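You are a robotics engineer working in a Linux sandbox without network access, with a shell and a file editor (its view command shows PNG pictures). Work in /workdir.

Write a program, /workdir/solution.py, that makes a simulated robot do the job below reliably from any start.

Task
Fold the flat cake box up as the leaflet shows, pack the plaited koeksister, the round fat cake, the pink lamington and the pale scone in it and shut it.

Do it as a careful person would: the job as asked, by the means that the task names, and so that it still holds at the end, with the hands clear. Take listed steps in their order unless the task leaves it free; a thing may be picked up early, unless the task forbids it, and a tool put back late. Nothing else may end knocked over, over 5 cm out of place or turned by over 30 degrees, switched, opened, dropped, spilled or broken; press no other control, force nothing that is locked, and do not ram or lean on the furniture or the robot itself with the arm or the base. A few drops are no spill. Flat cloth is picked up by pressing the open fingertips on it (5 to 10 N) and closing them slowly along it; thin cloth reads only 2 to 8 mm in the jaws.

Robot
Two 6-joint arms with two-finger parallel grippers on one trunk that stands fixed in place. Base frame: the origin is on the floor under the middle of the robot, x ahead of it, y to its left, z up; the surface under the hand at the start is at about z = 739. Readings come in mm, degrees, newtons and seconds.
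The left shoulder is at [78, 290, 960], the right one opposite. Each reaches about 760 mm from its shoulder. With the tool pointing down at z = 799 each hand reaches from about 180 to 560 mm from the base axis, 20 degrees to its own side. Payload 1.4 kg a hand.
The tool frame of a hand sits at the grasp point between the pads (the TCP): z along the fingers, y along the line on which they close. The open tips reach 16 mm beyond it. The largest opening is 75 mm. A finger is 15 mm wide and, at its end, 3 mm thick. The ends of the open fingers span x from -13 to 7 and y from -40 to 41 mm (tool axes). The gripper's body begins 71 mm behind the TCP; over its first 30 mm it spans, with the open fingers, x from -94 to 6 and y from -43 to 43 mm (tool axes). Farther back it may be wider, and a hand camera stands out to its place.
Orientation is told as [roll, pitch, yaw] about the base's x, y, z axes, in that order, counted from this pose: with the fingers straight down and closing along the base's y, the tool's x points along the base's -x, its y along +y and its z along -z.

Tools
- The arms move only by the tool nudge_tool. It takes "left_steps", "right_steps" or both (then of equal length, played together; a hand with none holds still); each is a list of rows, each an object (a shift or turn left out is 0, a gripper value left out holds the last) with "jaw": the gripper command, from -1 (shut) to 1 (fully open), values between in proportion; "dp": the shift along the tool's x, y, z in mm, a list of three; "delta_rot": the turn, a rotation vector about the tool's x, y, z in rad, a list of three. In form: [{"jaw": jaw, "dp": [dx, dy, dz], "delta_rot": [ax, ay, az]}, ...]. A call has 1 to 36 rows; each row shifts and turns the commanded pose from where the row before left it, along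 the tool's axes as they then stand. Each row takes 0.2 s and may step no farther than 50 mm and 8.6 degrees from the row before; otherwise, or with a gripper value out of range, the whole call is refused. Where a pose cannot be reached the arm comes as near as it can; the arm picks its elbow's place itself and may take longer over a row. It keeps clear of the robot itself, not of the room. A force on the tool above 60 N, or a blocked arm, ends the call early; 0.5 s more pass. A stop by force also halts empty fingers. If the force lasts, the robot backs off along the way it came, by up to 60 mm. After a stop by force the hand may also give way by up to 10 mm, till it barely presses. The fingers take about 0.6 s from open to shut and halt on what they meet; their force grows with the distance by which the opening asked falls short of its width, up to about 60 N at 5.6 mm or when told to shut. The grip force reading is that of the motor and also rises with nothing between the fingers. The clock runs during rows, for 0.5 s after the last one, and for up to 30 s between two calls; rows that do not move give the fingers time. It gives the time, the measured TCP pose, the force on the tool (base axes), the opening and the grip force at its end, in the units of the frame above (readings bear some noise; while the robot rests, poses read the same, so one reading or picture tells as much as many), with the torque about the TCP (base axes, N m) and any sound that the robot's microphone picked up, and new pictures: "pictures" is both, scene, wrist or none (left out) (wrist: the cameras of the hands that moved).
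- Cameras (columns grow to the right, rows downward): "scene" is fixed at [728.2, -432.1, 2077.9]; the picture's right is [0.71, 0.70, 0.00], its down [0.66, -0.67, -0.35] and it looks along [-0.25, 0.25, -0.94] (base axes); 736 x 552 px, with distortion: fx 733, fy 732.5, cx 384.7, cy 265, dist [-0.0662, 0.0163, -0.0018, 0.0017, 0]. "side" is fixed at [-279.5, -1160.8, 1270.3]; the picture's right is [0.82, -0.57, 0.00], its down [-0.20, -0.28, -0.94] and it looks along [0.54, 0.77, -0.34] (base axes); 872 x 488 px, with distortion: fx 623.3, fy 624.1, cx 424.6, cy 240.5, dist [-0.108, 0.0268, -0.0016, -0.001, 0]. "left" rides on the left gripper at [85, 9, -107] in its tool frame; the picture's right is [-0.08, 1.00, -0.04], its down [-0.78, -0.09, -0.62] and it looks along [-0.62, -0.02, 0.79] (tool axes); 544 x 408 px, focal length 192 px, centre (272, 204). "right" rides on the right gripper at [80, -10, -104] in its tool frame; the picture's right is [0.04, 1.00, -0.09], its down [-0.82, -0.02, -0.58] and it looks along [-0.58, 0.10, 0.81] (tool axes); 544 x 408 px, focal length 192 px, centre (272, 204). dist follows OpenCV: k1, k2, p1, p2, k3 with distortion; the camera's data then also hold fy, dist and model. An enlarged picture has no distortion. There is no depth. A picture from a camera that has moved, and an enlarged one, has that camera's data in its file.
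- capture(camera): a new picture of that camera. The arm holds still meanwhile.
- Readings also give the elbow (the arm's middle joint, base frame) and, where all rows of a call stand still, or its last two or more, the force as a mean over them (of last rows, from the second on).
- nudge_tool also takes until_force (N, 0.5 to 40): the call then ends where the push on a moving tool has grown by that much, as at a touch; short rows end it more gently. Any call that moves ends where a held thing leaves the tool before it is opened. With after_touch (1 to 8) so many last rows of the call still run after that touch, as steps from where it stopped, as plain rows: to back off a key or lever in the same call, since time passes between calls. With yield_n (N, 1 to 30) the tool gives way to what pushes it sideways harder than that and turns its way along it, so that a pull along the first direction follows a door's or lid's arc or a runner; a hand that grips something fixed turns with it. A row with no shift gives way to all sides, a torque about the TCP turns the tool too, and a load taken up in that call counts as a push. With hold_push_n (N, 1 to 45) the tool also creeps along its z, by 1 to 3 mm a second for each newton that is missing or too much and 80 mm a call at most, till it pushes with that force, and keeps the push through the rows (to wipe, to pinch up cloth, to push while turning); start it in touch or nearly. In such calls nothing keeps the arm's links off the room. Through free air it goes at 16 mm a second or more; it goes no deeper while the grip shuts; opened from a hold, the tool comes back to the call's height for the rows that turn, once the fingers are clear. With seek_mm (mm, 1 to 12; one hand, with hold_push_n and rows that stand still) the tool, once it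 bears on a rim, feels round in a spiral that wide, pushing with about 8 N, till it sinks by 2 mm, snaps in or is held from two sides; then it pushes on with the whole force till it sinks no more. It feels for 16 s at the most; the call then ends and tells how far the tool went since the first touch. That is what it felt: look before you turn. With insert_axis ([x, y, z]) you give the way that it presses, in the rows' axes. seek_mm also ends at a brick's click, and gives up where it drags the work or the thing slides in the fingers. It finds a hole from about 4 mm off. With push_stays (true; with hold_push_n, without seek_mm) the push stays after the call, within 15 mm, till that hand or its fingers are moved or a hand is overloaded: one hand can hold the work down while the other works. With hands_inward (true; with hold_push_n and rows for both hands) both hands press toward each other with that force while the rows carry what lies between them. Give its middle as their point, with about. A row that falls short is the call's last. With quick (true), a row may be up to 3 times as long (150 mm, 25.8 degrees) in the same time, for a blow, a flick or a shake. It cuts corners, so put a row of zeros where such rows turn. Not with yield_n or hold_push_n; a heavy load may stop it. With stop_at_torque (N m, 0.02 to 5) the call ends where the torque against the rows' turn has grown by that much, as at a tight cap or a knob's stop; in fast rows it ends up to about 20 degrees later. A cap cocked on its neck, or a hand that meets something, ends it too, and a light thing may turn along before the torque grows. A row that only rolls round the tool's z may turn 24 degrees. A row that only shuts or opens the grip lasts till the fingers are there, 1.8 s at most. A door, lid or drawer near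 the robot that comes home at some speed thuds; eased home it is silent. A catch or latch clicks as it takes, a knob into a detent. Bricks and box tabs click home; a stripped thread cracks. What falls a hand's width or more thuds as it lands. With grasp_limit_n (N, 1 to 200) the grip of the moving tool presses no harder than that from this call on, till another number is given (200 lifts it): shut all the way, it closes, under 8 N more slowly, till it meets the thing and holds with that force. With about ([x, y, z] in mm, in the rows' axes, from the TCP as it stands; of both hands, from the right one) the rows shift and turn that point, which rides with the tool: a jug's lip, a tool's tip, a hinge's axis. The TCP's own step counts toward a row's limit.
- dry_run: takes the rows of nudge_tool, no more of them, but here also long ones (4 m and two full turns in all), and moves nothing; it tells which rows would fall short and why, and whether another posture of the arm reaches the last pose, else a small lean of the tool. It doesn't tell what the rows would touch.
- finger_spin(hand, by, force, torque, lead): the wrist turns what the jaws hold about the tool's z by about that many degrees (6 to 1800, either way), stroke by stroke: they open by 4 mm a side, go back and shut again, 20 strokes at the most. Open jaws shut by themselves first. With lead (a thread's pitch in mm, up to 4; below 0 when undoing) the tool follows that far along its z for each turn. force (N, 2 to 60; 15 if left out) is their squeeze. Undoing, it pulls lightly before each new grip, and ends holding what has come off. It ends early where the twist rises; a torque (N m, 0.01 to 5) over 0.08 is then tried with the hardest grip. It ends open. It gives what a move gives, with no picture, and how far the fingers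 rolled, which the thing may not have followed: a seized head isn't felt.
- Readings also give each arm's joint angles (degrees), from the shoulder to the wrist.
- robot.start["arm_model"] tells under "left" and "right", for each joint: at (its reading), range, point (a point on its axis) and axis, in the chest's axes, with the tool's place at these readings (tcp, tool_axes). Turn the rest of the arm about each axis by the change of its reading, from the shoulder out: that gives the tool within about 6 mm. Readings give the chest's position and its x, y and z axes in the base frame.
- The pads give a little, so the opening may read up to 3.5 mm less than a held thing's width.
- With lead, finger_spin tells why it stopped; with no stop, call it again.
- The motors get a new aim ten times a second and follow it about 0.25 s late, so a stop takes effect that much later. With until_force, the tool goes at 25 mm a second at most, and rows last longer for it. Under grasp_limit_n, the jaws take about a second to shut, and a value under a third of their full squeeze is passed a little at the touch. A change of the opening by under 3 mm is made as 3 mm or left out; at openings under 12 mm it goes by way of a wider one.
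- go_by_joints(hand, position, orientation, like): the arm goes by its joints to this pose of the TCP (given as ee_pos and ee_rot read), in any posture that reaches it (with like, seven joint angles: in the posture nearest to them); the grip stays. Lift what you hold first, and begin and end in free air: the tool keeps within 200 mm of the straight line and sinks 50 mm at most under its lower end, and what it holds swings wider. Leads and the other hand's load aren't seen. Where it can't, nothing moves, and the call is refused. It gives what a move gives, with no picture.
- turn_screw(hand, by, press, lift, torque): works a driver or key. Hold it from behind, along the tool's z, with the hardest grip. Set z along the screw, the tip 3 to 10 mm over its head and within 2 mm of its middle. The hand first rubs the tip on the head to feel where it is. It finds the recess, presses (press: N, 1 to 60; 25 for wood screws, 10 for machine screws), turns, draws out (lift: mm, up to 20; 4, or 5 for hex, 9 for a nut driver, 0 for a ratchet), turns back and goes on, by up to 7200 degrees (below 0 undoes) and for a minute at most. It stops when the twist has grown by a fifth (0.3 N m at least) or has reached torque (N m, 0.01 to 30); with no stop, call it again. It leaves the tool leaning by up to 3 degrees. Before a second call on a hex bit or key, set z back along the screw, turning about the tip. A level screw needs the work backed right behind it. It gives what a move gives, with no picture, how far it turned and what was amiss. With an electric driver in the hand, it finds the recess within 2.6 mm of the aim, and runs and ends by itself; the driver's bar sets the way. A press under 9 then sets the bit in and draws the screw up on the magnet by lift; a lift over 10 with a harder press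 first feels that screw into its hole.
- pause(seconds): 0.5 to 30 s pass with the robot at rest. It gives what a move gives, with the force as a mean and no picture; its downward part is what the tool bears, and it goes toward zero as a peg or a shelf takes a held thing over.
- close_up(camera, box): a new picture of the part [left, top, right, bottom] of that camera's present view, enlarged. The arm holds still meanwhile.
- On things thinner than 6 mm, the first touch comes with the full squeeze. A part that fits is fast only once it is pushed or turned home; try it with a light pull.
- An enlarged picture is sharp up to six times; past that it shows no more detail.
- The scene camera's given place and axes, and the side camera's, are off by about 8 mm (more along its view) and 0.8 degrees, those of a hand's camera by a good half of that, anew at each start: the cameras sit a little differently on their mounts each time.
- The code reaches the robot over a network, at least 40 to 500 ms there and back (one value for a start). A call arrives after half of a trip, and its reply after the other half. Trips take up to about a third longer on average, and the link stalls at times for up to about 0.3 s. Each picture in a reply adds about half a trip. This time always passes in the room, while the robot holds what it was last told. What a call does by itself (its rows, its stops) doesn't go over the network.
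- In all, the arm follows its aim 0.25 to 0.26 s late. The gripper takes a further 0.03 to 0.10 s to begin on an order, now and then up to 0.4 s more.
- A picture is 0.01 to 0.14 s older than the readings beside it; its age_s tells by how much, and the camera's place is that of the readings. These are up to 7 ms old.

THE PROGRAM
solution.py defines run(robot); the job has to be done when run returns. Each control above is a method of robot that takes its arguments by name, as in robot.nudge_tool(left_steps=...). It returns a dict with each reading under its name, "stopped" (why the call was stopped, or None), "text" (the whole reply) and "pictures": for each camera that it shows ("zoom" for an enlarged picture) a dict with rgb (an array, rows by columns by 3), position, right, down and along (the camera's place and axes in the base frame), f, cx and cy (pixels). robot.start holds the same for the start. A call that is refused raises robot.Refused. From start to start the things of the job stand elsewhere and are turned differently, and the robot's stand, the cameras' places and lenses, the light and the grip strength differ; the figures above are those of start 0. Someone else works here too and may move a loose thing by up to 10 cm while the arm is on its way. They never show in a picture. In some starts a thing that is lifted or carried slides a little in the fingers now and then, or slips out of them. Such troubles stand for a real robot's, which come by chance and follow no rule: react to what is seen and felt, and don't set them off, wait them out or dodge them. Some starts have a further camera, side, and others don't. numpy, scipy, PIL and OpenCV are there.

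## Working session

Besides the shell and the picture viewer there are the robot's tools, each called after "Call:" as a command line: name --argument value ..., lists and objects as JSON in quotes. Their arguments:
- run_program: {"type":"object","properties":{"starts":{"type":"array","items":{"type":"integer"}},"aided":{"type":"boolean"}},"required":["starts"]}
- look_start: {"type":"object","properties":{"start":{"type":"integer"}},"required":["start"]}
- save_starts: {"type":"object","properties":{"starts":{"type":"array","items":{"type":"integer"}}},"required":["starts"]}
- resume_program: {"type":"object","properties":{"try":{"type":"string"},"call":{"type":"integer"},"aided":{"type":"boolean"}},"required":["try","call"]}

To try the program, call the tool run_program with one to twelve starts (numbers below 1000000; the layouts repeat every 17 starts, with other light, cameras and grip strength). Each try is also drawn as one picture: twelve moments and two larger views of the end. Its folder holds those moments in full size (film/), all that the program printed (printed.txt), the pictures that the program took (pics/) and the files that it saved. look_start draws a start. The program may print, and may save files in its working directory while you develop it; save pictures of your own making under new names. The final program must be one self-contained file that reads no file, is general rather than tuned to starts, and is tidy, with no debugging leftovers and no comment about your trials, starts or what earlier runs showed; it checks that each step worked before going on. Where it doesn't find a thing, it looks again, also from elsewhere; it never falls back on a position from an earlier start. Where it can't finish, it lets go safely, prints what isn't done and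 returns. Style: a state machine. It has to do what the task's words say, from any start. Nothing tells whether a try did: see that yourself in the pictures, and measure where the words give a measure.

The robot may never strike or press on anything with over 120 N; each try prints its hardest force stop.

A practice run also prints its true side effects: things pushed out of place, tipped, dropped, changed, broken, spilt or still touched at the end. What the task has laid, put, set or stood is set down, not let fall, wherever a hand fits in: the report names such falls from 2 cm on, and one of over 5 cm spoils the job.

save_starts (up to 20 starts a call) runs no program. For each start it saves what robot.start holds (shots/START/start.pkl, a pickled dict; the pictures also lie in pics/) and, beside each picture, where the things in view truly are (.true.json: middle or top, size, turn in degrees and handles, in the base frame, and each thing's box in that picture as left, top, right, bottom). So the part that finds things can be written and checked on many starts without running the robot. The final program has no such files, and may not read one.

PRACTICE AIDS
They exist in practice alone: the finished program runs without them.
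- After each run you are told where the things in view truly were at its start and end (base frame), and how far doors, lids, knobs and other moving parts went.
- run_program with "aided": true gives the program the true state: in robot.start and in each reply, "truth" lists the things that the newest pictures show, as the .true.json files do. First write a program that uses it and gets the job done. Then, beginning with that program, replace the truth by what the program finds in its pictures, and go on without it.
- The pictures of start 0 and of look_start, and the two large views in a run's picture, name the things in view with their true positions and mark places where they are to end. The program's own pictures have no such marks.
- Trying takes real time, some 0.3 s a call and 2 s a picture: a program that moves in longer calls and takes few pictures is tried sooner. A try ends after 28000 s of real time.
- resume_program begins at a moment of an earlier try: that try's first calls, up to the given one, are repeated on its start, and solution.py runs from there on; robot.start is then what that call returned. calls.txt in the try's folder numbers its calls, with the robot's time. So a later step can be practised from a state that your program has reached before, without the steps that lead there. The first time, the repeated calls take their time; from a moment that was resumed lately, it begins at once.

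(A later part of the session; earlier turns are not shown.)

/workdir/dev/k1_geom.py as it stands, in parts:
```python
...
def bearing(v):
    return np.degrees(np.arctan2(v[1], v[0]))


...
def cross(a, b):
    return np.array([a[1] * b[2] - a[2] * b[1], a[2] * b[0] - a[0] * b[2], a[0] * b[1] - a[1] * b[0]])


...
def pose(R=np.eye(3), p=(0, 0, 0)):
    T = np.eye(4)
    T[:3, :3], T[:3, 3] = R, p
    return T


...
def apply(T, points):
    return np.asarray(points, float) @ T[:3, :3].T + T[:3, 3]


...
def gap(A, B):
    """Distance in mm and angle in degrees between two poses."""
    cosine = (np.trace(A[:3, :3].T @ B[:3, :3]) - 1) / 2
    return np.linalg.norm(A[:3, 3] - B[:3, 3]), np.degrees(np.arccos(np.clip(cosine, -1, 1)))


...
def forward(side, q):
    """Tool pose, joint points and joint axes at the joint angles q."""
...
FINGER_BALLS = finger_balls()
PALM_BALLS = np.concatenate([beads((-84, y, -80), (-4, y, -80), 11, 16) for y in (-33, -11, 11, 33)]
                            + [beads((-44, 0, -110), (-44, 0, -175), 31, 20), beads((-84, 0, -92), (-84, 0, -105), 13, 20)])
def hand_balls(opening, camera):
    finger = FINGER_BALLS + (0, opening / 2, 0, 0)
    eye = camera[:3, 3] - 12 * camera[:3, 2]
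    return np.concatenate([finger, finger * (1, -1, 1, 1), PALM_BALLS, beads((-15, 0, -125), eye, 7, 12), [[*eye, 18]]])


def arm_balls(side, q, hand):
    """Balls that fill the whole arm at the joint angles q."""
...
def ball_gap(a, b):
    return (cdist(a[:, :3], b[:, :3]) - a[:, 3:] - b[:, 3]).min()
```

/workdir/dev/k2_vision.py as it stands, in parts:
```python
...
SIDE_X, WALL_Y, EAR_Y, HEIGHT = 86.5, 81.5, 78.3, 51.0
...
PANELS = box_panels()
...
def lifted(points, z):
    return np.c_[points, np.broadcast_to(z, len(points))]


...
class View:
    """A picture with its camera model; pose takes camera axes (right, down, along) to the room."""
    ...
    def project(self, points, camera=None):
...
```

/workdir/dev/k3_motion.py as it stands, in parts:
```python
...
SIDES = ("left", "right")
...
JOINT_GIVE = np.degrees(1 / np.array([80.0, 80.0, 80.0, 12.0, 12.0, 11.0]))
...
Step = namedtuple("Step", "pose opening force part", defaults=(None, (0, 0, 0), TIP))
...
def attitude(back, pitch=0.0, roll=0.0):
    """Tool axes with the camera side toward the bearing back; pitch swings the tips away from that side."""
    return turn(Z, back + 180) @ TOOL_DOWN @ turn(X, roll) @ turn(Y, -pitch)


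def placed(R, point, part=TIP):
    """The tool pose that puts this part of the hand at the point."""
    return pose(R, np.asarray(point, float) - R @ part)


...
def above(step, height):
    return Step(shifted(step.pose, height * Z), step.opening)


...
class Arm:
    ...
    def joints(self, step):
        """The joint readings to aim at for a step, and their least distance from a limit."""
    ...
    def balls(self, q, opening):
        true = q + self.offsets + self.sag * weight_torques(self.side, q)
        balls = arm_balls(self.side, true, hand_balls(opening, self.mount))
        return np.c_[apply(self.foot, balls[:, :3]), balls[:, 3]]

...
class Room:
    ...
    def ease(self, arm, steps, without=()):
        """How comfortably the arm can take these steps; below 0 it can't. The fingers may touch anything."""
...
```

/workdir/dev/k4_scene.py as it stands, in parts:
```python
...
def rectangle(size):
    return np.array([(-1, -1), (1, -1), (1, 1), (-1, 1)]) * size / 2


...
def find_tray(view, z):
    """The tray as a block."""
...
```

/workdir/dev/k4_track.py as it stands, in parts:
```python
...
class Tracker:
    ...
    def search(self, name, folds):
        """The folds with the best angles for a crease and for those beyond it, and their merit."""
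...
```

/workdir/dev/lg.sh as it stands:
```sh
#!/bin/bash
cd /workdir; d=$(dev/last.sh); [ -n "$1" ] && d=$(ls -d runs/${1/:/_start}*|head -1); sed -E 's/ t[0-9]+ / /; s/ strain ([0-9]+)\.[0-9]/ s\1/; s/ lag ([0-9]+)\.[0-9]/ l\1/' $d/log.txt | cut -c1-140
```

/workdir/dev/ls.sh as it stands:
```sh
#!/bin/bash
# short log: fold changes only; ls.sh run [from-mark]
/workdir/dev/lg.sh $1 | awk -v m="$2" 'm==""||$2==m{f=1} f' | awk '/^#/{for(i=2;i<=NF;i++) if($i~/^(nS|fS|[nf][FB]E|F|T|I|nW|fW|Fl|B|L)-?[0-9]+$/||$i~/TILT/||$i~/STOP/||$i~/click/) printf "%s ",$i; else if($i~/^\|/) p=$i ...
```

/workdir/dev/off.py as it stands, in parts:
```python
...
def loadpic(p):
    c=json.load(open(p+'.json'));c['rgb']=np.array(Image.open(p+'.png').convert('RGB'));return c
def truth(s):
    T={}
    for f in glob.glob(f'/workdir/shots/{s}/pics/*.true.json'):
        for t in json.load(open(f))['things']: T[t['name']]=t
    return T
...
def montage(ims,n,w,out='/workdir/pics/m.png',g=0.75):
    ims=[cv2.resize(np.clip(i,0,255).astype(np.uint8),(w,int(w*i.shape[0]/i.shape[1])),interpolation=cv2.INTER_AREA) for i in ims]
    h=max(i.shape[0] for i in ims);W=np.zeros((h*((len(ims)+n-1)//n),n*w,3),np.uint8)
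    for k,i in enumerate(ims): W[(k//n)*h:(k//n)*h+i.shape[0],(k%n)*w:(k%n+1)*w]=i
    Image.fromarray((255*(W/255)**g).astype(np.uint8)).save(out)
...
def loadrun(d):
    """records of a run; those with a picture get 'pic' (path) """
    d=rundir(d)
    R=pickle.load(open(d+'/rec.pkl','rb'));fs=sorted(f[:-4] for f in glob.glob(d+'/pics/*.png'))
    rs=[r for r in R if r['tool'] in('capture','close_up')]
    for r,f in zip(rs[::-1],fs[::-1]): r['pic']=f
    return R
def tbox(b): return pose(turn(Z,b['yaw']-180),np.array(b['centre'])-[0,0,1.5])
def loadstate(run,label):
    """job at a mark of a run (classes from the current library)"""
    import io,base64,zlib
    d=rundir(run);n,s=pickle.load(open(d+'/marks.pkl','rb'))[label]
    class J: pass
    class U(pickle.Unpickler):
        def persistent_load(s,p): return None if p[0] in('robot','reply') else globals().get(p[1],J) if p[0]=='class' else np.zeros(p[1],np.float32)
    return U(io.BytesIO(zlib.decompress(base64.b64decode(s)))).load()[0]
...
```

```bash
cd /workdir && sed -n '/== pack3 /,$p' runs/060_start3/log.txt | sed 's/ t[0-9]* / /' | awk '/^#/ && $2~/^l/{printf "%s,%s,%s %s %s; ", $2,$3,$4,$8,($9~/^g/?$9:""); next} /^#/{next} {print}' | cut -c1-420; python3 - <<'E'
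exec(open('/workdir/dev/off.py').read())
R=loadrun('060:3');o=None
for r in R:
    t=r['truth'].get('enamel cake tray')
    if t and (t['centre'],t['yaw'])!=o: o=t['centre'],t['yaw'];print(r['n'],o)
E
sed -n 1,125p dev/k4_scene.py
```

```text
== pack3 604 cpu 199.3
l[-153,342,197] w75 ; tray 7.2  r [ 461 -168] 8.7  k [720  69] 7.8  l [ 476 -109] 7.5  r [ 386 -162] 4.6
plan koeksister 0 0 0.0
plan koeksister 0 0 0.0
tray 30.0 [447.8 178.9 759.5] [  0.   0. -10.]
l[8,311,50] w24 ; l[8,311,1] w24 ; l[11,310,1] w3 g19; l[-56,326,1] w3 g19; l[-55,326,1] w3 g19; l[-54,326,46] w24 ; == pack4 613 cpu 201.9
l[-153,340,195] w75 ; tray 7.1  r [ 461 -168] 8.9  l [ 475 -109] 7.9  k [655  87] 7.7  r [ 400 -160] 4.6
plan koeksister 2 7 42.5
l[225,227,67] w56 ; l[223,228,21] w56 ; l[223,227,21] w53 ; l[223,228,20] w49 ; l[223,227,20] w46 ; l[223,227,20] w43 ; l[223,227,20] w40 ; l[223,228,20] w37 ; l[223,227,20] w34 ; l[223,227,20] w31 ; l[223,227,20] w28 ; l[223,227,20] w25 ; l[224,227,20] w21 ; l[224,227,21] w18 ; TROUBLE the koeksister isn't in the fingers
== pack5 630 cpu 203.1
l[207,234,83] w33 ; l[207,235,82] w33 ; l[-192,269,195] w75 ; see q0.51 3s ERR:nFE=84(90)
l[-155,341,196] w75 ; tray 7.1  r [ 461 -168] 8.9  l [ 476 -109] 7.7  k [668  90] 7.6  r [ 396 -162] 4.5
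plan koeksister 1 7 39.5
l[239,228,72] w56 ; l[236,233,20] w56 ; l[235,233,16] w52 ; l[235,233,16] w49 ; l[235,233,16] w46 ; l[235,233,16] w43 ; l[235,233,16] w40 ; l[235,232,16] w37 ; l[235,233,16] w34 ; l[235,232,17] w30 g2; l[235,233,20] w30 g2; l[234,233,35] w29 ; l[223,236,91] w29 ; TROUBLE the koeksister isn't in the fingers
== pack6 656 cpu 207.9
l[221,236,89] w29 ; l[-192,268,195] w75 ; see q0.51 3s ERR:nFE=84(90)
l[-153,341,197] w75 ; tray 7.2  r [ 460 -168] 8.8  l [ 475 -109] 7.9  k [672  98] 7.6  r [ 396 -165] 4.6
plan koeksister 1 5 0.0
plan koeksister 0 0 0.0
tray 29.9 [382.4 196.4 759.5] [  0.   0. -10.]
l[-55,323,50] w24 ; l[-61,325,1] w24 ; l[-59,325,1] w3 g24; l[-122,341,1] w3 g23; l[-122,340,1] w3 g24; l[-121,339,47] w24 ; == pack7 671 cpu 214.2
l[-195,266,271] w75 ; tray 6.9  r [ 461 -168] 8.6  l [ 475 -109] 7.7  k [614 117] 7.4  r [ 395 -165] 4.4
plan koeksister 7 5 48.8
l[179,255,61] w53 ; l[177,260,14] w53 ; l[177,259,13] w50 ; l[178,259,13] w47 ; l[177,259,13] w44 ; l[176,260,11] w40 ; l[176,260,11] w37 ; l[177,260,11] w34 ; l[177,260,11] w30 g2; l[175,260,31] w30 g2; l[164,262,80] w30 g2; l[-36,34,82] w30 g2; l[-30,24,13] w30 g2; l[-36,33,83] w43 ; l[-153,342,196] w75 ; see q0.52 3s ERR:nFE=84(90)
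== pack8 693 cpu 218.8
tray 7.0  r [ 461 -168] 8.7  l [ 476 -109] 7.6  k [ 408 -106] 6.8  r [ 399 -159] 4.6
== pack 695 cpu 219.8
tray 29.1 [346.4 205.9 759.5] [  0.   0. -10.]
l[-92,330,50] w24 ; l[-100,334,1] w24 ; l[-99,334,1] w0 g44; l[23,307,5] w0 g44; l[24,307,6] w0 g44; l[25,308,51] w24 ; l[-152,341,198] w75 ; tray 6.9  r [ 461 -168] 8.7  l [ 476 -109] 7.4  k [ 410 -106] 6.5  r [ 398 -159] 4.9
== put_tray_back1 703 cpu 222.3
tray 29.1 [346.4 205.9 759.5] [  0.   0. -10.]
l[-94,331,49] w24 ; l[-98,332,2] w24 ; l[-98,332,1] w0 g44; l[23,305,5] w0 g44; l[23,304,5] w0 g44; l[24,303,49] w24 ; l[-153,341,196] w75 ; tray 6.9  r [ 461 -168] 8.7  l [ 476 -109] 7.4  k [ 410 -106] 6.6  r [ 396 -160] 4.9
== put_tray_back2 711 cpu 224.7
tray 29.1 [346.4 205.9 759.5] [  0.   0. -10.]
l[-91,332,51] w24 ; l[-98,333,1] w24 ; l[-96,332,1] w1 ; l[22,305,5] w1 ; l[24,304,5] w1 ; l[24,303,50] w24 ; l[-152,341,197] w75 ; tray 6.9  r [ 461 -168] 8.7  l [ 476 -109] 7.5  k [ 408 -106] 6.6  r [ 398 -159] 4.8
== put_tray_back3 719 cpu 227.3
tray 29.1 [346.4 205.9 759.5] [  0.   0. -10.]
l[-93,332,50] w24 ; l[-99,333,2] w24 ; l[-99,332,1] w0 ; l[23,306,6] w0 ; l[24,306,7] w0 ; l[25,306,50] w24 ; l[-152,341,197] w75 ; tray 6.9  r [ 461 -168] 8.7  l [ 476 -109] 7.4  k [ 408 -106] 6.6  r [ 387 -160] 4.9
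== put_tray_back4 727 cpu 230.0
== end 727 cpu 230.1
23 ([614.0, 120.0, 745.0], 58.0)
610 ([615.0, 119.0, 745.0], 58.0)
611 ([549.0, 138.0, 745.0], 58.0)
668 ([548.0, 139.0, 745.0], 58.0)
669 ([485.0, 160.0, 745.0], 58.0)
671 ([486.0, 159.0, 745.0], 58.0)


# ---------------------------------------------------------------- what stands on the table

TABLE_Z = 739.0
TRAY_SIZE, TRAY_RIM, TRAY_FLOOR = np.array([320.0, 132.0]), 12.0, 5.0
LEAFLET_WIDTH, LEAFLET_HEIGHT, LEAFLET_LEAN = 425.0, 300.0, 30.0


def rectangle(size):
    return np.array([(-1, -1), (1, -1), (1, 1), (-1, 1)]) * size / 2


def enclose(points):
    """The smallest rectangle round some points on a level: its pose, with x along its length, and its size."""
    middle, size, angle = cv2.minAreaRect(points[:, :2].astype(np.float32))
    return pose(turn(Z, angle + 90 * (size[1] > size[0])), (*middle, points[0, 2])), np.sort(size)[::-1]


def table_corner(top):
    """The frame of the table's near left corner, from points on its top; x points away from the robot, y to the left."""
    def reaches(angle):
        return ((((480, -200) - top[:, :2]) @ heading(angle)[:2]).max(), ((top[:, :2] - (560, 100)) @ heading(angle + 90)[:2]).max())

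    R = turn(Z, min(np.arange(-15, 15.1, 0.5), key=lambda angle: np.dot(reaches(angle), (2, 1))))
    return pose(R, R @ ((top @ R)[:, 0].min(), max((top @ R)[:, 1].max(), ARM_FOOT["left"] @ R[:, 1] + 100), top[0, 2]))


def find_leaflet(plan, palette, tray):
    """The frame of the middle of the leaflet's lower edge, with x pointing to its back."""
    bare = palette.is_table(plan.tint)
    white = ~bare & ~palette.is_card(plan.tint) & (plan.rgb[..., 1] > np.median(plan.rgb[bare & plan.shown, 1]))
    white &= (np.abs(apply(inv(tray.pose), plan.points)) > tray.half + 10).any(-1)
    frame, score = plan.match(white, bare, [rectangle((24, LEAFLET_WIDTH))], range(-45, 46, 2), (24, 16), (-1, 0))
    log('  leaf',score*10)
    return frame @ pose(p=(-12, 0, 0))


def find_tray(view, z):
    """The tray as a block."""
    plan = Plan(view, z + TRAY_RIM)
    bare = view.palette.is_table(plan.tint)
    pale = ~bare & ~view.palette.is_card(plan.tint) & (plan.rgb[..., 0] > np.median(plan.rgb[bare & plan.shown, 0]))
    pale |= plan.tint[..., 0] > view.palette.card[0] + 0.1
    rough, score = plan.match(pale, bare, [rectangle(TRAY_SIZE)], range(0, 180, 3), (70, 20))
    log('tray',score*10)
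    if score < 0.35:
        raise Trouble("the tray isn't to be seen")
    near = (np.abs(apply(inv(rough), plan.points)[..., :2]) < TRAY_SIZE / 2 + (36, 16)).all(-1)
    frame, size = enclose(plan.points[ndimage.binary_opening(near & ~bare, iterations=5)])
    if (np.abs(size - TRAY_SIZE) > (36, 16)).any():
        frame, size = rough, TRAY_SIZE
    return Block(shifted(frame, -TRAY_RIM * Z), np.r_[size / 2 + 2, TRAY_RIM])


def find_fixtures(view, z):
    """The table's near left corner, and blocks for the wall beside it, the leaflet's stand and the tray."""
    plan = Plan(view, z)
    bare = ndimage.binary_opening(plan.shown & view.palette.is_table(plan.tint), iterations=2)
    labels, _ = ndimage.label(bare)
    corner = table_corner(plan.points[bare & (np.bincount(labels.ravel())[labels] > 0.01 * bare.sum())])
    tray = find_tray(view, z)
    stand = find_leaflet(plan, view.palette, tray) @ pose(turn(Y, LEAFLET_LEAN)) @ pose(p=(60, 0, LEAFLET_HEIGHT / 2))
    return corner, {"wall": Block(corner @ pose(p=(0, 100, 400)), np.array([900, 100, 700])), "tray": tray,
                    "leaflet": Block(stand, np.array([60, LEAFLET_WIDTH / 2 + 10, LEAFLET_HEIGHT / 2]))}


class Place:
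    """A pose for the box near the one that the arms like: clear of the fixtures, and well on the table.

    A fingertip that closes on the point pried must not have to climb the table's edge."""

    LEEWAY = np.array([14.0, 45.0, 5.0])

    def __init__(self, box, fixtures, corner, liked, pried):
        self.fixtures, self.corner, self.liked, self.pried = fixtures, corner, liked, pried
        self.rim = apply(inv(box.pose), box.points())
        self.pose = min((shifted(slid(liked + self.LEEWAY * off), box.pose[2, 3] * Z)
                         for off in itertools.product(np.linspace(-2.8, 2.8, 15), repeat=3)), key=self.cost)

    def cost(self, T):
        balls = np.c_[apply(T, self.rim), np.zeros(len(self.rim))]
        inset = apply(inv(self.corner) @ T, [(-SIDE_X, 70, 0), (-SIDE_X, -250, 0), (*self.pried, 0)])[:, 0]
        lacks = np.array([30 - block_gap(balls, [self.fixtures["tray"]]), 50 - block_gap(balls, [self.fixtures["leaflet"]]),
                          22 - inset[:2].min(), 14 - abs(inset[2] - 4)])
        off = (np.r_[T[:2, 3], bearing(T[:, 0])] - self.liked) / self.LEEWAY
        return off @ off + (np.maximum(lacks, 0) ** 2).sum() / 50

    def suits(self, T):
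        return self.cost(T) < self.cost(self.pose) + 4


# ---------------------------------------------------------------- getting to know an arm by its pictures of the flat blank

def tip_corners(width):
    return np.array([[5.5, sign * (width / 2 + 1.1), 15.7] for sign in (-1, 1)])


def find_tips(view, mount, width):
    """The directions in which a hand's camera sees its two dark fingertips against a lighter ground, or None."""
    found = []
    grey = cv2.GaussianBlur(view.rgb[..., :2].mean(-1), (0, 0), 0.8)
    rows, columns = np.indices(grey.shape)
    for corner in tip_corners(width):
        tip, shank = view.project(np.array([corner, corner - (4, 0, 25)]), mount)
        length, ahead = np.linalg.norm(tip - shank), unit(tip - shank)
        near = np.hypot(columns - tip[0], rows - tip[1]) < 1.1 * length
        dark, light = np.percentile(grey[near], (2, 60))
        labels, count = ndimage.label(ndimage.binary_opening(near & (grey < (dark + light) / 2)))
        if count == 0 or light < 1.6 * dark:
            return None
        finger = np.argwhere(labels == 1 + np.argmax(np.bincount(labels.ravel())[1:]))[:, ::-1]
        reach = finger @ ahead
        end = finger[reach > reach.max() - 0.05 * length].mean(0)
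        found.append(end + (reach.max() - end @ ahead) * ahead)
        if np.linalg.norm(found[-1] - tip) > 0.85 * length:
            return None
    return (np.array(found) - view.centre) / view.focal


def fit_arm(arm):
    """Fit the arm's errors to its sightings (joints, camera pose) and to its fingertips' directions; gives the misses in mm."""
    def misses(errors):
        arm.set_errors(errors)
        parts = []
```

```bash
cd /workdir && for s in 1 3 5; do dev/ls.sh 060:$s learn_left | sed '/== fold_ears /q' | sed 's/ [nf][FB]E-[0-9]*//g; s/== fold_.*//; s/\[14.0\]//' | grep -v "^place" | cut -c1-110 | tr '\n' '/'; echo; echo; done; sed -n '/== fold_front9 /,$p' runs/060_start1/log.txt | tail -22 | cut -c1-140
```

```text
 == learn_left 49/ nS25 nS21 |424,-343 y8 / nS22 nS76 nS67 nS35 |431,-342 y7 /[12.5] nS44 nS130 nS73 |428,-343 y7 /[12.5] nS84 nS73 |406,-236 y-1 / nS97 nS130 nS148 nS153 nS89 |406,-236 y0 / nS113 nS140 nS129 STOP:stopped nS130 STOP:stopped nS154 nS160 nS95 |408,-237 y-1 / fS18 fS16 fS15 |415,-236 y-1 / fS60 fS29 |418,-236 y-1 / fS32 fS100 fS130 fS71 |426,-236 y-1 / fS90 fS122 fS143 fS147 fS86 |433,-235 y-1 / nS88 |414,-235 y0 /[13.3] nS90 nS111 nS145 nS162 nS163 nS97 |416,-234 y0 / fS100 fS128 fS146 fS153 fS90 |424,-234 y0 / /fBE-14 fBE37 fBE98 fBE158 F-2 I1 fBE94 fBE93 |428,-234 y1 /nBE-37 F0 nS87 nBE36 nBE96 nBE156 nBE92 |431,-235 y2 / nS85 |412,-235 y0 /nFE-34 nS83 nFE37 nFE98 nFE158 nFE94 nFE93 |414,-236 y1 /fS89 fS90 fFE43 fFE100 TILT1 F-2 fS92 fFE152 F-0 fFE90 fS91 |425,-239 y4 / /

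 == learn_left 60/ nS50 nS43 nS20 |472,-203 y-27 / nS65 nS64 nS34 |479,-208 y-27 / nS36 nS55 nS78 nS86 nS133 nS75 |495,-209 y-29 / nS84 nS85 nS75 |424,-236 y0 / nS96 nS128 nS149 nS155 nS91 |425,-236 y0 / fS13 |420,-236 y-1 / nS112 nS140 nS161 nS96 |421,-236 y-1 / nS95 fS54 fS25 |408,-237 y-1 / fS69 fS37 |392,-238 y-1 / nS90 |423,-234 y0 / fS46 fS74 fS88 fS126 fS72 |402,-235 y-1 / |421,-235 y0 / fS99 fS132 fS147 fS152 fS89 |418,-235 y0 / fS108 fS140 fS158 fS161 fS96 |412,-237 y0 / /fS89 fBE36 fBE97 fS87 fBE150 fBE91 fBE89 |403,-234 y-2 / |421,-234 y0 /nBE-13 F-1 nS89 nBE38 TILT1 I1 nBE98 TILT1 F-4 T1 I2 B1 nBE158 F-2 I1 nBE94 |419,-233 y-1 /F-1 B0 nS87 F0 T-0 nFE36 nFE96 nFE157 nFE94 nFE93 |418,-233 y-1 /fFE-26 fFE47 fFE103 TILT1 F-3 fFE151 F-0 fFE91 fFE89 |427,-236 y2 / /

 == learn_left 60/ fS19 |357,-262 y-6 / fS64 fS34 |352,-261 y-6 / fS122 fS135 fS77 |356,-262 y-6 / fS84 fS77 |400,-331 y0 / fS96 fS128 fS146 fS160 fS94 |399,-332 y0 /[11.0] |392,-331 y1 /[9.7] |383,-331 y1 /[3.7] |377,-330 y2 / fS90 TILT1 fS88 |401,-331 y1 / fS107 fS139 fS160 fS163 fS97 |403,-332 y1 /[12.5] nS52 nS26 |401,-332 y1 / nS85 nS47 |399,-332 y1 / nS50 nS129 nS138 nS78 |397,-332 y1 / nS98 nS131 nS147 nS161 nS94 |398,-332 y1 / /fBE-38 fS89 fBE44 fBE100 fS88 fBE150 fBE92 fBE89 |394,-330 y0 /nS90 nBE37 F-1 nBE97 I1 nBE158 nBE94 |393,-330 y-1 /nFE-39 F-0 nS88 nFE36 nFE97 nFE157 nFE94 nFE93 I0 |393,-330 y0 /fFE-16 fFE36 fFE96 TILT1 F-3 I2 fS91 fFE147 F-1 I0 fFE87 |415,-335 y7 / /

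TROUBLE the left arm stopped: out of reach
== fold_front10 384 cpu 130.2
#385 t918 l[-46 78 40] F[0 -1 0] w75
#386 t921 r[23 89 63] F[-4 5 14] w74 |398,-143 y-2 T71 I100
#387 t924 r[-3 -166 140] F[2 2 1] w75 |373,-177 y-30 F84 T48 I87
#388 t929 l[-284 202 193] F[2 0 0] w75 |374,-177 y-30 I76
see q0.52 6s
#392 t936 r[-79 -92 121] F[3 1 2] w75 F52 nFE88
see q0.49 3s
place [ 370.3 -114.3  740. ] -2.0
stance near side 14.0 [-86.5  -0.    0. ] [-9.4  0.  -3.4]
#396 t943 r[-83 -42 4] F[-1 0 1] w44 T40
#397 t944 r[-84 -47 -4] F[-9 -2 43] w43
#398 t951 r[-75 -48 -5] F[-6 -2 40] w25 g36 nS92
#399 t954 r[-76 -48 -2] F[-8 -2 38] w23 g32 |377,-176 y-28
#400 t955 r[-87 -39 4] F[4 4 -3] w44 |377,-175 y-28
#401 t959 r[-12 -169 140] F[0 4 3] w75
see q0.50 3s
#405 t963 r[-40 -149 134] F[4 1 2] w75 !right hand out of reach, approached as far as the arm can: row 1 (row 1: the arm
TROUBLE the right arm stopped: out of reach
== fold_front11 405 cpu 143.5
== end 405 cpu 143.6
```

```bash
cd /workdir && ls runs/060_start1; grep -n -i "go_by\|refus" runs/060_start1/calls.txt runs/060_start12/calls.txt runs/060_start9/calls.txt | cut -c1-250; sed -n '384,390p' runs/060_start1/calls.txt | cut -c1-200; grep -A8 "^#323" runs/060_start12/log.txt | cut -c1-150; python3 - <<'E'
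exec(open('/workdir/dev/off.py').read())
R=loadrun('060:1')
for r in R[364:374]: print(r['n'],r['arms']['left']['width'],r['kw'],[l for l in r['text'].split('\n') if 'left_grasp' in l or 'stop' in l])
E
```

```text
calls.txt
film
film.png
log.txt
marks.pkl
pics
printed.txt
rec.pkl
solution.py
runs/060_start1/calls.txt:1:1 0.8 s go_by_joints
runs/060_start1/calls.txt:2:2 1.6 s go_by_joints
runs/060_start1/calls.txt:385:385 918.3 s go_by_joints
runs/060_start12/calls.txt:1:1 0.8 s go_by_joints
runs/060_start12/calls.txt:2:2 1.6 s go_by_joints
runs/060_start12/calls.txt:325:325 768.8 s go_by_joints
runs/060_start12/calls.txt:327:327 772.2 s go_by_joints
runs/060_start9/calls.txt:1:1 0.8 s go_by_joints
runs/060_start9/calls.txt:2:2 1.6 s go_by_joints
runs/060_start9/calls.txt:248:248 607.3 s go_by_joints
runs/060_start9/calls.txt:250:250 610.7 s go_by_joints
runs/060_start9/calls.txt:270:270 659.2 s go_by_joints
runs/060_start9/calls.txt:271:271 660.0 s go_by_joints
runs/060_start9/calls.txt:275:275 664.5 s go_by_joints
runs/060_start9/calls.txt:276:276 665.3 s go_by_joints
384 917.5 s nudge_tool
385 918.3 s go_by_joints
386 920.9 s nudge_tool
387 924.1 s nudge_tool
388 928.6 s nudge_tool
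389 928.7 s close_up
390 928.8 s close_up
#323 t766 (l w14 g5) r[46 77 54] F[-3 -2 29] w0 g45 T35 I129 !right hand out of reach, approached as far as the arm can: row 2 (row 2: the arm
TROUBLE the right arm stopped: out of reach
== fold_front8 323 cpu 96.7
#324 t768 l[-42 75 28] F[1 -2 0] w75 T41 I102 !left hand out of reach, approached as far as the arm can: row 5 (row 5: the arm
TROUBLE the left arm stopped: out of reach
== fold_front9 324 cpu 96.7
#325 t769 l[-42 76 33] F[0 0 0] w75 T44 I101
#326 t771 r[22 85 56] F[1 6 11] w74 |443,-153 y1 T72 I79
#327 t772 r[18 90 60] F[5 3 0] w75 |443,-154 y0 F86 T62 I84 nS90
365 20.5 {'grasp_limit_n': 12} ['left_grasp_force: 10.0']
366 20.0 {} ['left_grasp_force: 7.7']
367 9.2 {'grasp_limit_n': 30} ['left_grasp_force: 26.2']
368 8.6 {} ['left_grasp_force: 25.8']
369 8.4 {} ['left_grasp_force: 26.5']
370 14.0 {} ['left_grasp_force: 2.7']
371 8.1 {'grasp_limit_n': 200} ['left_grasp_force: 46.3', 'stopped in row 5 (left hand): the held thing left the tool; the commanded pose is now the measured one']
372 8.1 {} ['left_grasp_force: 46.2']
373 8.1 {'grasp_limit_n': 200} ['left_grasp_force: 46.3']
374 8.1 {'grasp_limit_n': 200} ['left_grasp_force: 45.6']
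```

```bash
cd /workdir && sed -n '/^def forward/,/^def arm_balls/p' dev/k1_geom.py | head -70; cat > /tmp/a.py <<'E'
exec(open('/workdir/dev/off.py').read())
import ast
def est(h,r):
    a=r['arms'][h];m=np.array(ast.literal_eval(re.search(h+r'_moment: (\[.*?\])',r['text'])[1]))
    T,P,A=forward(h,a['q'])
    return -(np.cross(A,T[:3,3]-P)@a['force']/1000+A@m)
for s in (5,2,12):
    R=loadrun(f'060:{s}');D=[];U=[]
    for r in R:
        if 'stopped in' in r['text']: break
        if r['tool']=='nudge_tool': a=r['arms']['right'];D.append(a['aim']+a['lead']-a['q']);U.append(np.r_[est('right',r),a['q']])
    D,U=np.array(D),np.array(U)
    print(s,[np.polyfit(U[:,j],D[:,j],1).round(2).tolist() for j in range(6)],JOINT_GIVE)
    E=D-U[:,:6]*JOINT_GIVE;print(E.mean(0),E.std(0),np.percentile([gap(forward('right',u[6:]+e)[0],forward('right',u[6:])[0])[0] for u,e in zip(U,E)],(50,90,100)))
E
python3 /tmp/a.py
```

```text
def forward(side, q):
    """Tool pose, joint points and joint axes at the joint angles q."""
    out = heading(q[0])
    normal = cross(Z, out)

    def link(angle):
        return sind(angle) * out + cosd(angle) * Z

    shoulder = ARM_FOOT[side] + SHOULDER_OUT * out
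    elbow = shoulder + UPPER_ARM * link(q[1])
    pitch = elbow + FOREARM * link(q[1] + q[2]) + FOREARM_RISE * link(q[1] + q[2] - 90)
    lean = q[1] + q[2] + q[3]
    wrist = pitch + WRIST * link(lean)
    swing = link(lean + 90)
    z = turn(swing, q[4]) @ link(lean)
    x = turn(z, q[5]) @ swing
    T = pose(np.array([x, cross(z, x), z]).T, wrist + HAND * z + HAND_OFFSET * x)
    return T, np.array([ARM_FOOT[side], shoulder, elbow, pitch, wrist, wrist]), np.array([Z, normal, normal, normal, swing, z])


def inverse(side, T):
    """Joint angles for a tool pose, and their least distance from a limit (negative: out of reach)."""
    x, z = T[:3, 0], T[:3, 2]
    wrist = T[:3, 3] - HAND * z - HAND_OFFSET * x - ARM_FOOT[side]
    q0 = bearing(wrist)
    out = heading(q0)
    lean = np.degrees(np.arctan2(z @ out, z[2])) % 360
    along, swing = sind(lean) * out + cosd(lean) * Z, cosd(lean) * out - sind(lean) * Z
    q4 = np.degrees(np.arctan2(cross(along, z) @ swing, along @ z))
    q5 = np.degrees(np.arctan2(cross(swing, x) @ z, swing @ x))
    pitch = wrist - WRIST * along - SHOULDER_OUT * out
    span, fore = np.linalg.norm(pitch), np.hypot(FOREARM, FOREARM_RISE)
    bend = np.arccos(np.clip((span ** 2 - UPPER_ARM ** 2 - fore ** 2) / (2 * UPPER_ARM * fore), -1, 1))
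    q1 = np.degrees(np.arctan2(pitch @ out, pitch[2]) - np.arctan2(fore * np.sin(bend), UPPER_ARM + fore * np.cos(bend)))
    q2 = np.degrees(bend + np.arctan2(FOREARM_RISE, FOREARM))
    q = np.array([q0, q1, q2, wrap(lean - q1 - q2), q4, q5])
    return q, min((q - JOINT_LOW).min(), (JOINT_HIGH - q).min()) - max(0.0, span - UPPER_ARM - fore)


def weight_torques(side, q):
    """Rough torque of the arm's own weight about each joint, in N m."""
    _, points, axes = forward(side, q)
    middles = np.array([points[0], *((points[1:4] + points[2:5]) / 2), points[4], points[4] + 75 * axes[5]])
    weights = 9.81e-3 * np.array([0, 1.3, 0.85, 0.46, 0.35, 0.7])
    levers = np.cumsum((weights[:, None] * middles)[::-1], 0)[::-1] - np.cumsum(weights[::-1])[::-1, None] * points
    return levers[:, 0] * axes[:, 1] - levers[:, 1] * axes[:, 0]


def beads(a, b, radius, step):
    """A row of balls (x, y, z, radius) from a to b."""
    count = int(np.linalg.norm(np.subtract(b, a)) / step) + 2
    return np.c_[np.linspace(a, b, count), np.full(count, radius)]


def finger_balls():
    """One finger, its pad in the plane y = 0."""
    rows = []
    for z in (14.7, 12, 9, 5.5, 2, -2, -6, -11, -17, -24, -32, -41, -50, -60):
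        radius = np.interp(-z, (-16, 8, 48, 70), (1.2, 3.2, 10, 10))
        heel = np.interp(-z, (-16, 28, 42), (-5, -55, -94))
        rows.append(beads((6 - radius, radius, z), (heel + radius, radius, z), radius, max(3.5, 1.5 * radius)))
    return np.concatenate(rows)


FINGER_BALLS = finger_balls()
PALM_BALLS = np.concatenate([beads((-84, y, -80), (-4, y, -80), 11, 16) for y in (-33, -11, 11, 33)]
                            + [beads((-44, 0, -110), (-44, 0, -175), 31, 20), beads((-84, 0, -92), (-84, 0, -105), 13, 20)])


def hand_balls(opening, camera):
5 [[0.3, 0.12], [0.7, -0.25], [0.62, 0.03], [3.67, 0.89], [5.33, -0.07], [4.18, -0.04]] [0.72 0.72 0.72 4.77 4.77 5.21]
[ 0.13 -0.28 -0.06  1.01  0.04 -0.01] [0.32 0.56 0.85 3.58 0.96 0.77] [13.27 34.45 83.96]
2 [[0.54, -0.09], [0.69, 0.17], [0.57, 0.02], [3.32, 0.06], [5.27, -0.01], [3.6, -0.19]] [0.72 0.72 0.72 4.77 4.77 5.21]
[-0.08  0.11 -0.16  0.07  0.07 -0.11] [0.29 0.59 0.88 4.09 0.95 0.77] [13.17 39.17 82.35]
12 [[0.39, 0.11], [0.7, -0.06], [0.54, 0.12], [3.15, -0.07], [5.22, 0.16], [3.81, -0.09]] [0.72 0.72 0.72 4.77 4.77 5.21]
[ 0.11 -0.1  -0.07 -0.14  0.21 -0.04] [0.33 0.63 0.85 4.36 0.94 0.83] [12.75 41.53 93.82]
```

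```bash
cd /workdir && cat > /tmp/a.py <<'E'
exec(open('/workdir/dev/off.py').read())
for s in (1,2,3,5,12):
    R=loadrun(f'060:{s}');out=[]
    for r in R:
        if r['tool']!='nudge_tool' or 'stopped in' in r['text']: continue
        B={h:arm_balls(h,a['aim'],hand_balls(a['width'],a['mount'])) for h,a in r['arms'].items()}
        d=np.linalg.norm(B['left'][:,None,:3]-B['right'][None,:,:3],axis=2)-B['left'][:,None,3]-B['right'][None,:,3]
        i,j=np.unravel_index(d.argmin(),d.shape)
        out.append((round(d.min()),r['n'],int(i-len(d)),int(j-len(d)),'X'*('meet' in r['text'])))
    print(s,len(d),len(FINGER_BALLS),len(PALM_BALLS),sorted(out)[:7])
E
python3 /tmp/a.py; sed -n '/^def hand_balls/,$p' dev/k1_geom.py
```

```text
1 263 97 35 [(23, 379, -84, -42, ''), (28, 383, -22, -15, 'X'), (28, 386, -84, -254, ''), (31, 380, -84, -42, ''), (32, 378, -77, -42, ''), (34, 377, -77, -42, ''), (35, 382, -22, -15, '')]
2 263 97 35 [(20, 395, -84, -42, ''), (26, 398, -77, -42, ''), (29, 396, -84, -42, ''), (30, 402, -84, -42, ''), (31, 394, -77, -42, ''), (32, 393, -77, -42, ''), (34, 392, -77, -42, '')]
3 264 97 35 [(13, 394, -85, -43, ''), (22, 400, -85, -43, ''), (23, 398, -85, -43, ''), (24, 396, -78, -43, ''), (24, 397, -85, -43, ''), (25, 393, -78, -43, ''), (26, 392, -78, -43, '')]
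5 264 97 35 [(21, 441, -78, -43, ''), (21, 443, -78, -43, ''), (22, 435, -78, -43, ''), (22, 437, -78, -43, ''), (22, 439, -78, -43, ''), (23, 433, -78, -43, ''), (24, 407, -78, -43, '')]
12 264 97 35 [(13, 366, -22, -16, 'X'), (17, 324, -22, -2, 'X'), (20, 323, -22, -16, 'X'), (21, 318, -85, -43, ''), (21, 362, -85, -43, ''), (21, 365, -22, -16, ''), (25, 317, -85, -43, '')]
def hand_balls(opening, camera):
    finger = FINGER_BALLS + (0, opening / 2, 0, 0)
    eye = camera[:3, 3] - 12 * camera[:3, 2]
    return np.concatenate([finger, finger * (1, -1, 1, 1), PALM_BALLS, beads((-15, 0, -125), eye, 7, 12), [[*eye, 18]]])


def arm_balls(side, q, hand):
    """Balls that fill the whole arm at the joint angles q."""
    T, points, axes = forward(side, q)
    rise = FOREARM_RISE * (sind(q[1] + q[2] - 90) * heading(q[0]) + cosd(q[1] + q[2] - 90) * Z)
    return np.concatenate([np.c_[apply(T, hand[:, :3]), hand[:, 3]],
                           beads(points[4] - 55 * axes[4], points[4] - 72 * axes[4], 33, 30),
                           beads(points[3] - 8 * axes[3], points[3] + 8 * axes[3], 36, 30),
                           beads(points[2] + rise, points[3], 31, 25), beads(points[1], points[2], 42, 40)])


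def ball_gap(a, b):
    return (cdist(a[:, :3], b[:, :3]) - a[:, 3:] - b[:, 3]).min()
```

```bash
cd /workdir && cat > /tmp/a.py <<'E'
exec(open('/workdir/dev/off.py').read())
for s,m,n in ((1,'fold_front8',373),(12,'fold_front9',356),(12,'fold_front7',312),(3,'fold_front8',388)):
    job=loadstate(f'060:{s}',m);r=loadrun(f'060:{s}')[n-1]
    for h in SIDES: a=job.rig.arms[h];a.q=r['arms'][h]['q'];a.aim=r['arms'][h]['aim'];a.width=r['arms'][h]['width']
    job.box.pose=job.W@tbox(r['truth']['flat cake box']);arm=job.right;nb=job.left.balls(job.left.q,10);o=[]
    for pitch,back,roll,x in itertools.product((5,12,22,30),(-70,-95,-120),(-15,0,-28),(45,62)):
        st=Step(job.box.pose @ placed(attitude(back, pitch, roll), (x, WALL_Y - 4.5, HEIGHT + 1)), 0.0)
        e=job.room.ease(arm,[above(st,30),st,st._replace(force=-29*Z)],PANELS)
        g=ball_gap(arm.balls(arm.joints(st._replace(force=-29*Z))[0],0)[-23:],nb[-23:])
        o.append((round(min(e,g-35)),round(e),round(g),pitch,back,roll,x))
    print(s,sorted(o)[::-1][:6],[x for x in o if x[3:]==(12,-120,-15,45)])
E
python3 /tmp/a.py
```

```text
1 [(27, 33, 62, 30, -120, -28, 62), (22, 23, 57, 30, -120, -28, 45), (19, 22, 54, 22, -120, -28, 45), (15, 20, 50, 30, -95, -15, 62), (13, 16, 48, 22, -120, -28, 62), (11, 21, 46, 30, -95, -15, 45)] [(-1, 15, 34, 12, -120, -15, 45)]
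12 [(15, 31, 50, 30, -120, -28, 62), (13, 22, 48, 30, -120, -28, 45), (3, 20, 38, 30, -95, -15, 45), (3, 20, 38, 22, -120, -28, 45), (2, 19, 37, 30, -95, -15, 62), (-1, 22, 34, 22, -120, -15, 62)] [(-9, 16, 26, 12, -120, -15, 45)]
12 [(20, 33, 55, 30, -120, -28, 62), (15, 19, 50, 30, -120, -28, 45), (11, 24, 46, 22, -120, -28, 45), (7, 24, 42, 30, -95, -15, 62), (4, 17, 39, 30, -95, -15, 45), (0, 20, 35, 22, -120, -15, 62)] [(-7, 14, 28, 12, -120, -15, 45)]
3 [(31, 34, 66, 30, -120, -28, 62), (28, 29, 63, 22, -120, -28, 62), (23, 23, 59, 22, -120, -28, 45), (20, 33, 55, 30, -95, -15, 62), (19, 19, 59, 30, -120, -28, 45), (13, 17, 48, 30, -95, -15, 45)] [(4, 12, 39, 12, -120, -15, 45)]
```

```bash
cd /workdir && sed -i 's/product((5,12,22,30),(-70,-95,-120),(-15,0,-28),(45,62))/product((-12,0,8,16),(-95,-110,-125,-140,90,110,130),(-42,-34,-25,-15,0,15,30),(45,62))/; s/,\[x for x in o.*/)/' /tmp/a.py && python3 /tmp/a.py
```

```text
1 [(26, 30, 61, 16, -140, -34, 45), (25, 25, 69, 16, -140, -42, 45), (25, 25, 64, 16, -140, -34, 62), (20, 20, 58, 16, -140, -42, 62), (19, 23, 54, -12, 110, 0, 62), (18, 30, 53, 16, -140, -25, 62)]
12 [(14, 28, 49, 16, -140, -34, 45), (10, 24, 45, -12, 110, 0, 62), (8, 8, 46, -12, 90, 15, 45), (7, 30, 42, 16, -140, -25, 62), (6, 20, 41, 16, -140, -42, 45), (6, 9, 41, -12, 110, 0, 45)]
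12 [(19, 27, 54, 16, -140, -42, 45), (18, 26, 53, 16, -140, -34, 45), (14, 28, 49, 16, -140, -34, 62), (12, 21, 47, -12, 110, 0, 62), (11, 32, 46, 16, -140, -25, 62), (8, 8, 43, -12, 130, 0, 45)]
3 [(36, 38, 71, 16, -140, -34, 62), (33, 33, 72, 16, -140, -42, 62), (31, 31, 76, 16, -140, -42, 45), (26, 26, 65, 16, -140, -34, 45), (22, 31, 57, 16, -140, -25, 62), (21, 24, 56, 8, -140, -34, 45)]
```

```bash
cd /workdir && sed -n '/^class Plan/,/^def search_blank/p' dev/k2_vision.py; cat > /tmp/a.py <<'E'
exec(open('/workdir/dev/off.py').read())
R=loadrun('060:3');ims=[]
for m,n in (('pack3',606),('pack',695)):
    job=loadstate('060:3',m);r=[r for r in R if r['n']<=n and 'pic' in r and r['kw']['camera']=='scene'][-1];c=job.rig.cameras['scene']
    v=View(loadpic(r['pic']),c.palette);v.pose=c.pose;t=find_tray(v,job.box.pose[2,3]);print(t.pose[:3,3],bearing(t.pose[:,0]),t.half)
    im=v.rgb.copy();cv2.polylines(im,[v.project(apply(t.pose,lifted(rectangle(2*t.half[:2]),12))).round().astype(np.int32)],True,(255,255,0));ims.append(im)
montage(ims,2,600)
print([truth(s)['enamel cake tray']['size'] for s in range(17) if 'enamel cake tray' in truth(s)])
E
python3 /tmp/a.py
```

```text
class Plan:
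    """A picture laid onto the level z, rows along x and columns along y."""

    def __init__(self, view, z, low=(-200, -1000), high=(1200, 750), cell=4.0):
        x, y = np.meshgrid(np.arange(low[0], high[0], cell), np.arange(low[1], high[1], cell), indexing="ij")
        self.cell, self.points = cell, np.stack([x, y, np.full(x.shape, z)], -1)
        pixels = view.project(self.points)
        self.shown = view.shows(pixels)
        self.rgb = cv2.GaussianBlur(view.sample(pixels), (0, 0), 0.8)
        self.tint = chroma(self.rgb)

    def match(self, inside, outside, outlines, angles, depths=(32, 20), face=None):
        """The pose at which outlines best part two masks, and how well (1 at best); face limits this to one side."""
        half = int((np.linalg.norm(np.concatenate(outlines), axis=1).max() + depths[1]) / self.cell) + 1
        grid = np.stack(np.meshgrid(*[np.arange(-half, half + 1) * self.cell] * 2, indexing="ij"), -1)
        shape = ndimage.binary_closing(np.any([within(o, grid.reshape(-1, 2)) for o in outlines], 0).reshape(grid.shape[:2]))
        inner = shape & (ndimage.distance_transform_edt(shape) * self.cell <= depths[0])
        outer = ~shape & (ndimage.distance_transform_edt(~shape) * self.cell <= depths[1])
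        if face is not None:
            outer &= grid @ face > 0
        pattern = (inner / inner.sum() - outer / outer.sum()).astype(np.float32) / 2
        signed = (inside.astype(np.float32) - outside) * self.shown
        best = (None, -1.0)
        for angle in angles:
            turned = cv2.warpAffine(pattern, cv2.getRotationMatrix2D((half, half), angle, 1), pattern.shape)
            _, score, _, (column, row) = cv2.minMaxLoc(cv2.matchTemplate(signed, turned, cv2.TM_CCORR))
            if score > best[1]:
                best = (pose(turn(Z, angle), self.points[row + half, column + half]), score)
        return best


def search_blank(view, z):
[ 240.   -300.    738.49] 84.0 [162.  68.  12.]
[500.   156.   738.49] 147.0 [162.  68.  12.]
[[134.0, 297.0, 13.0], [125.0, 336.0, 12.0], [135.0, 331.0, 12.0], [139.0, 318.0, 11.0], [128.0, 329.0, 12.0], [138.0, 342.0, 11.0]]
```

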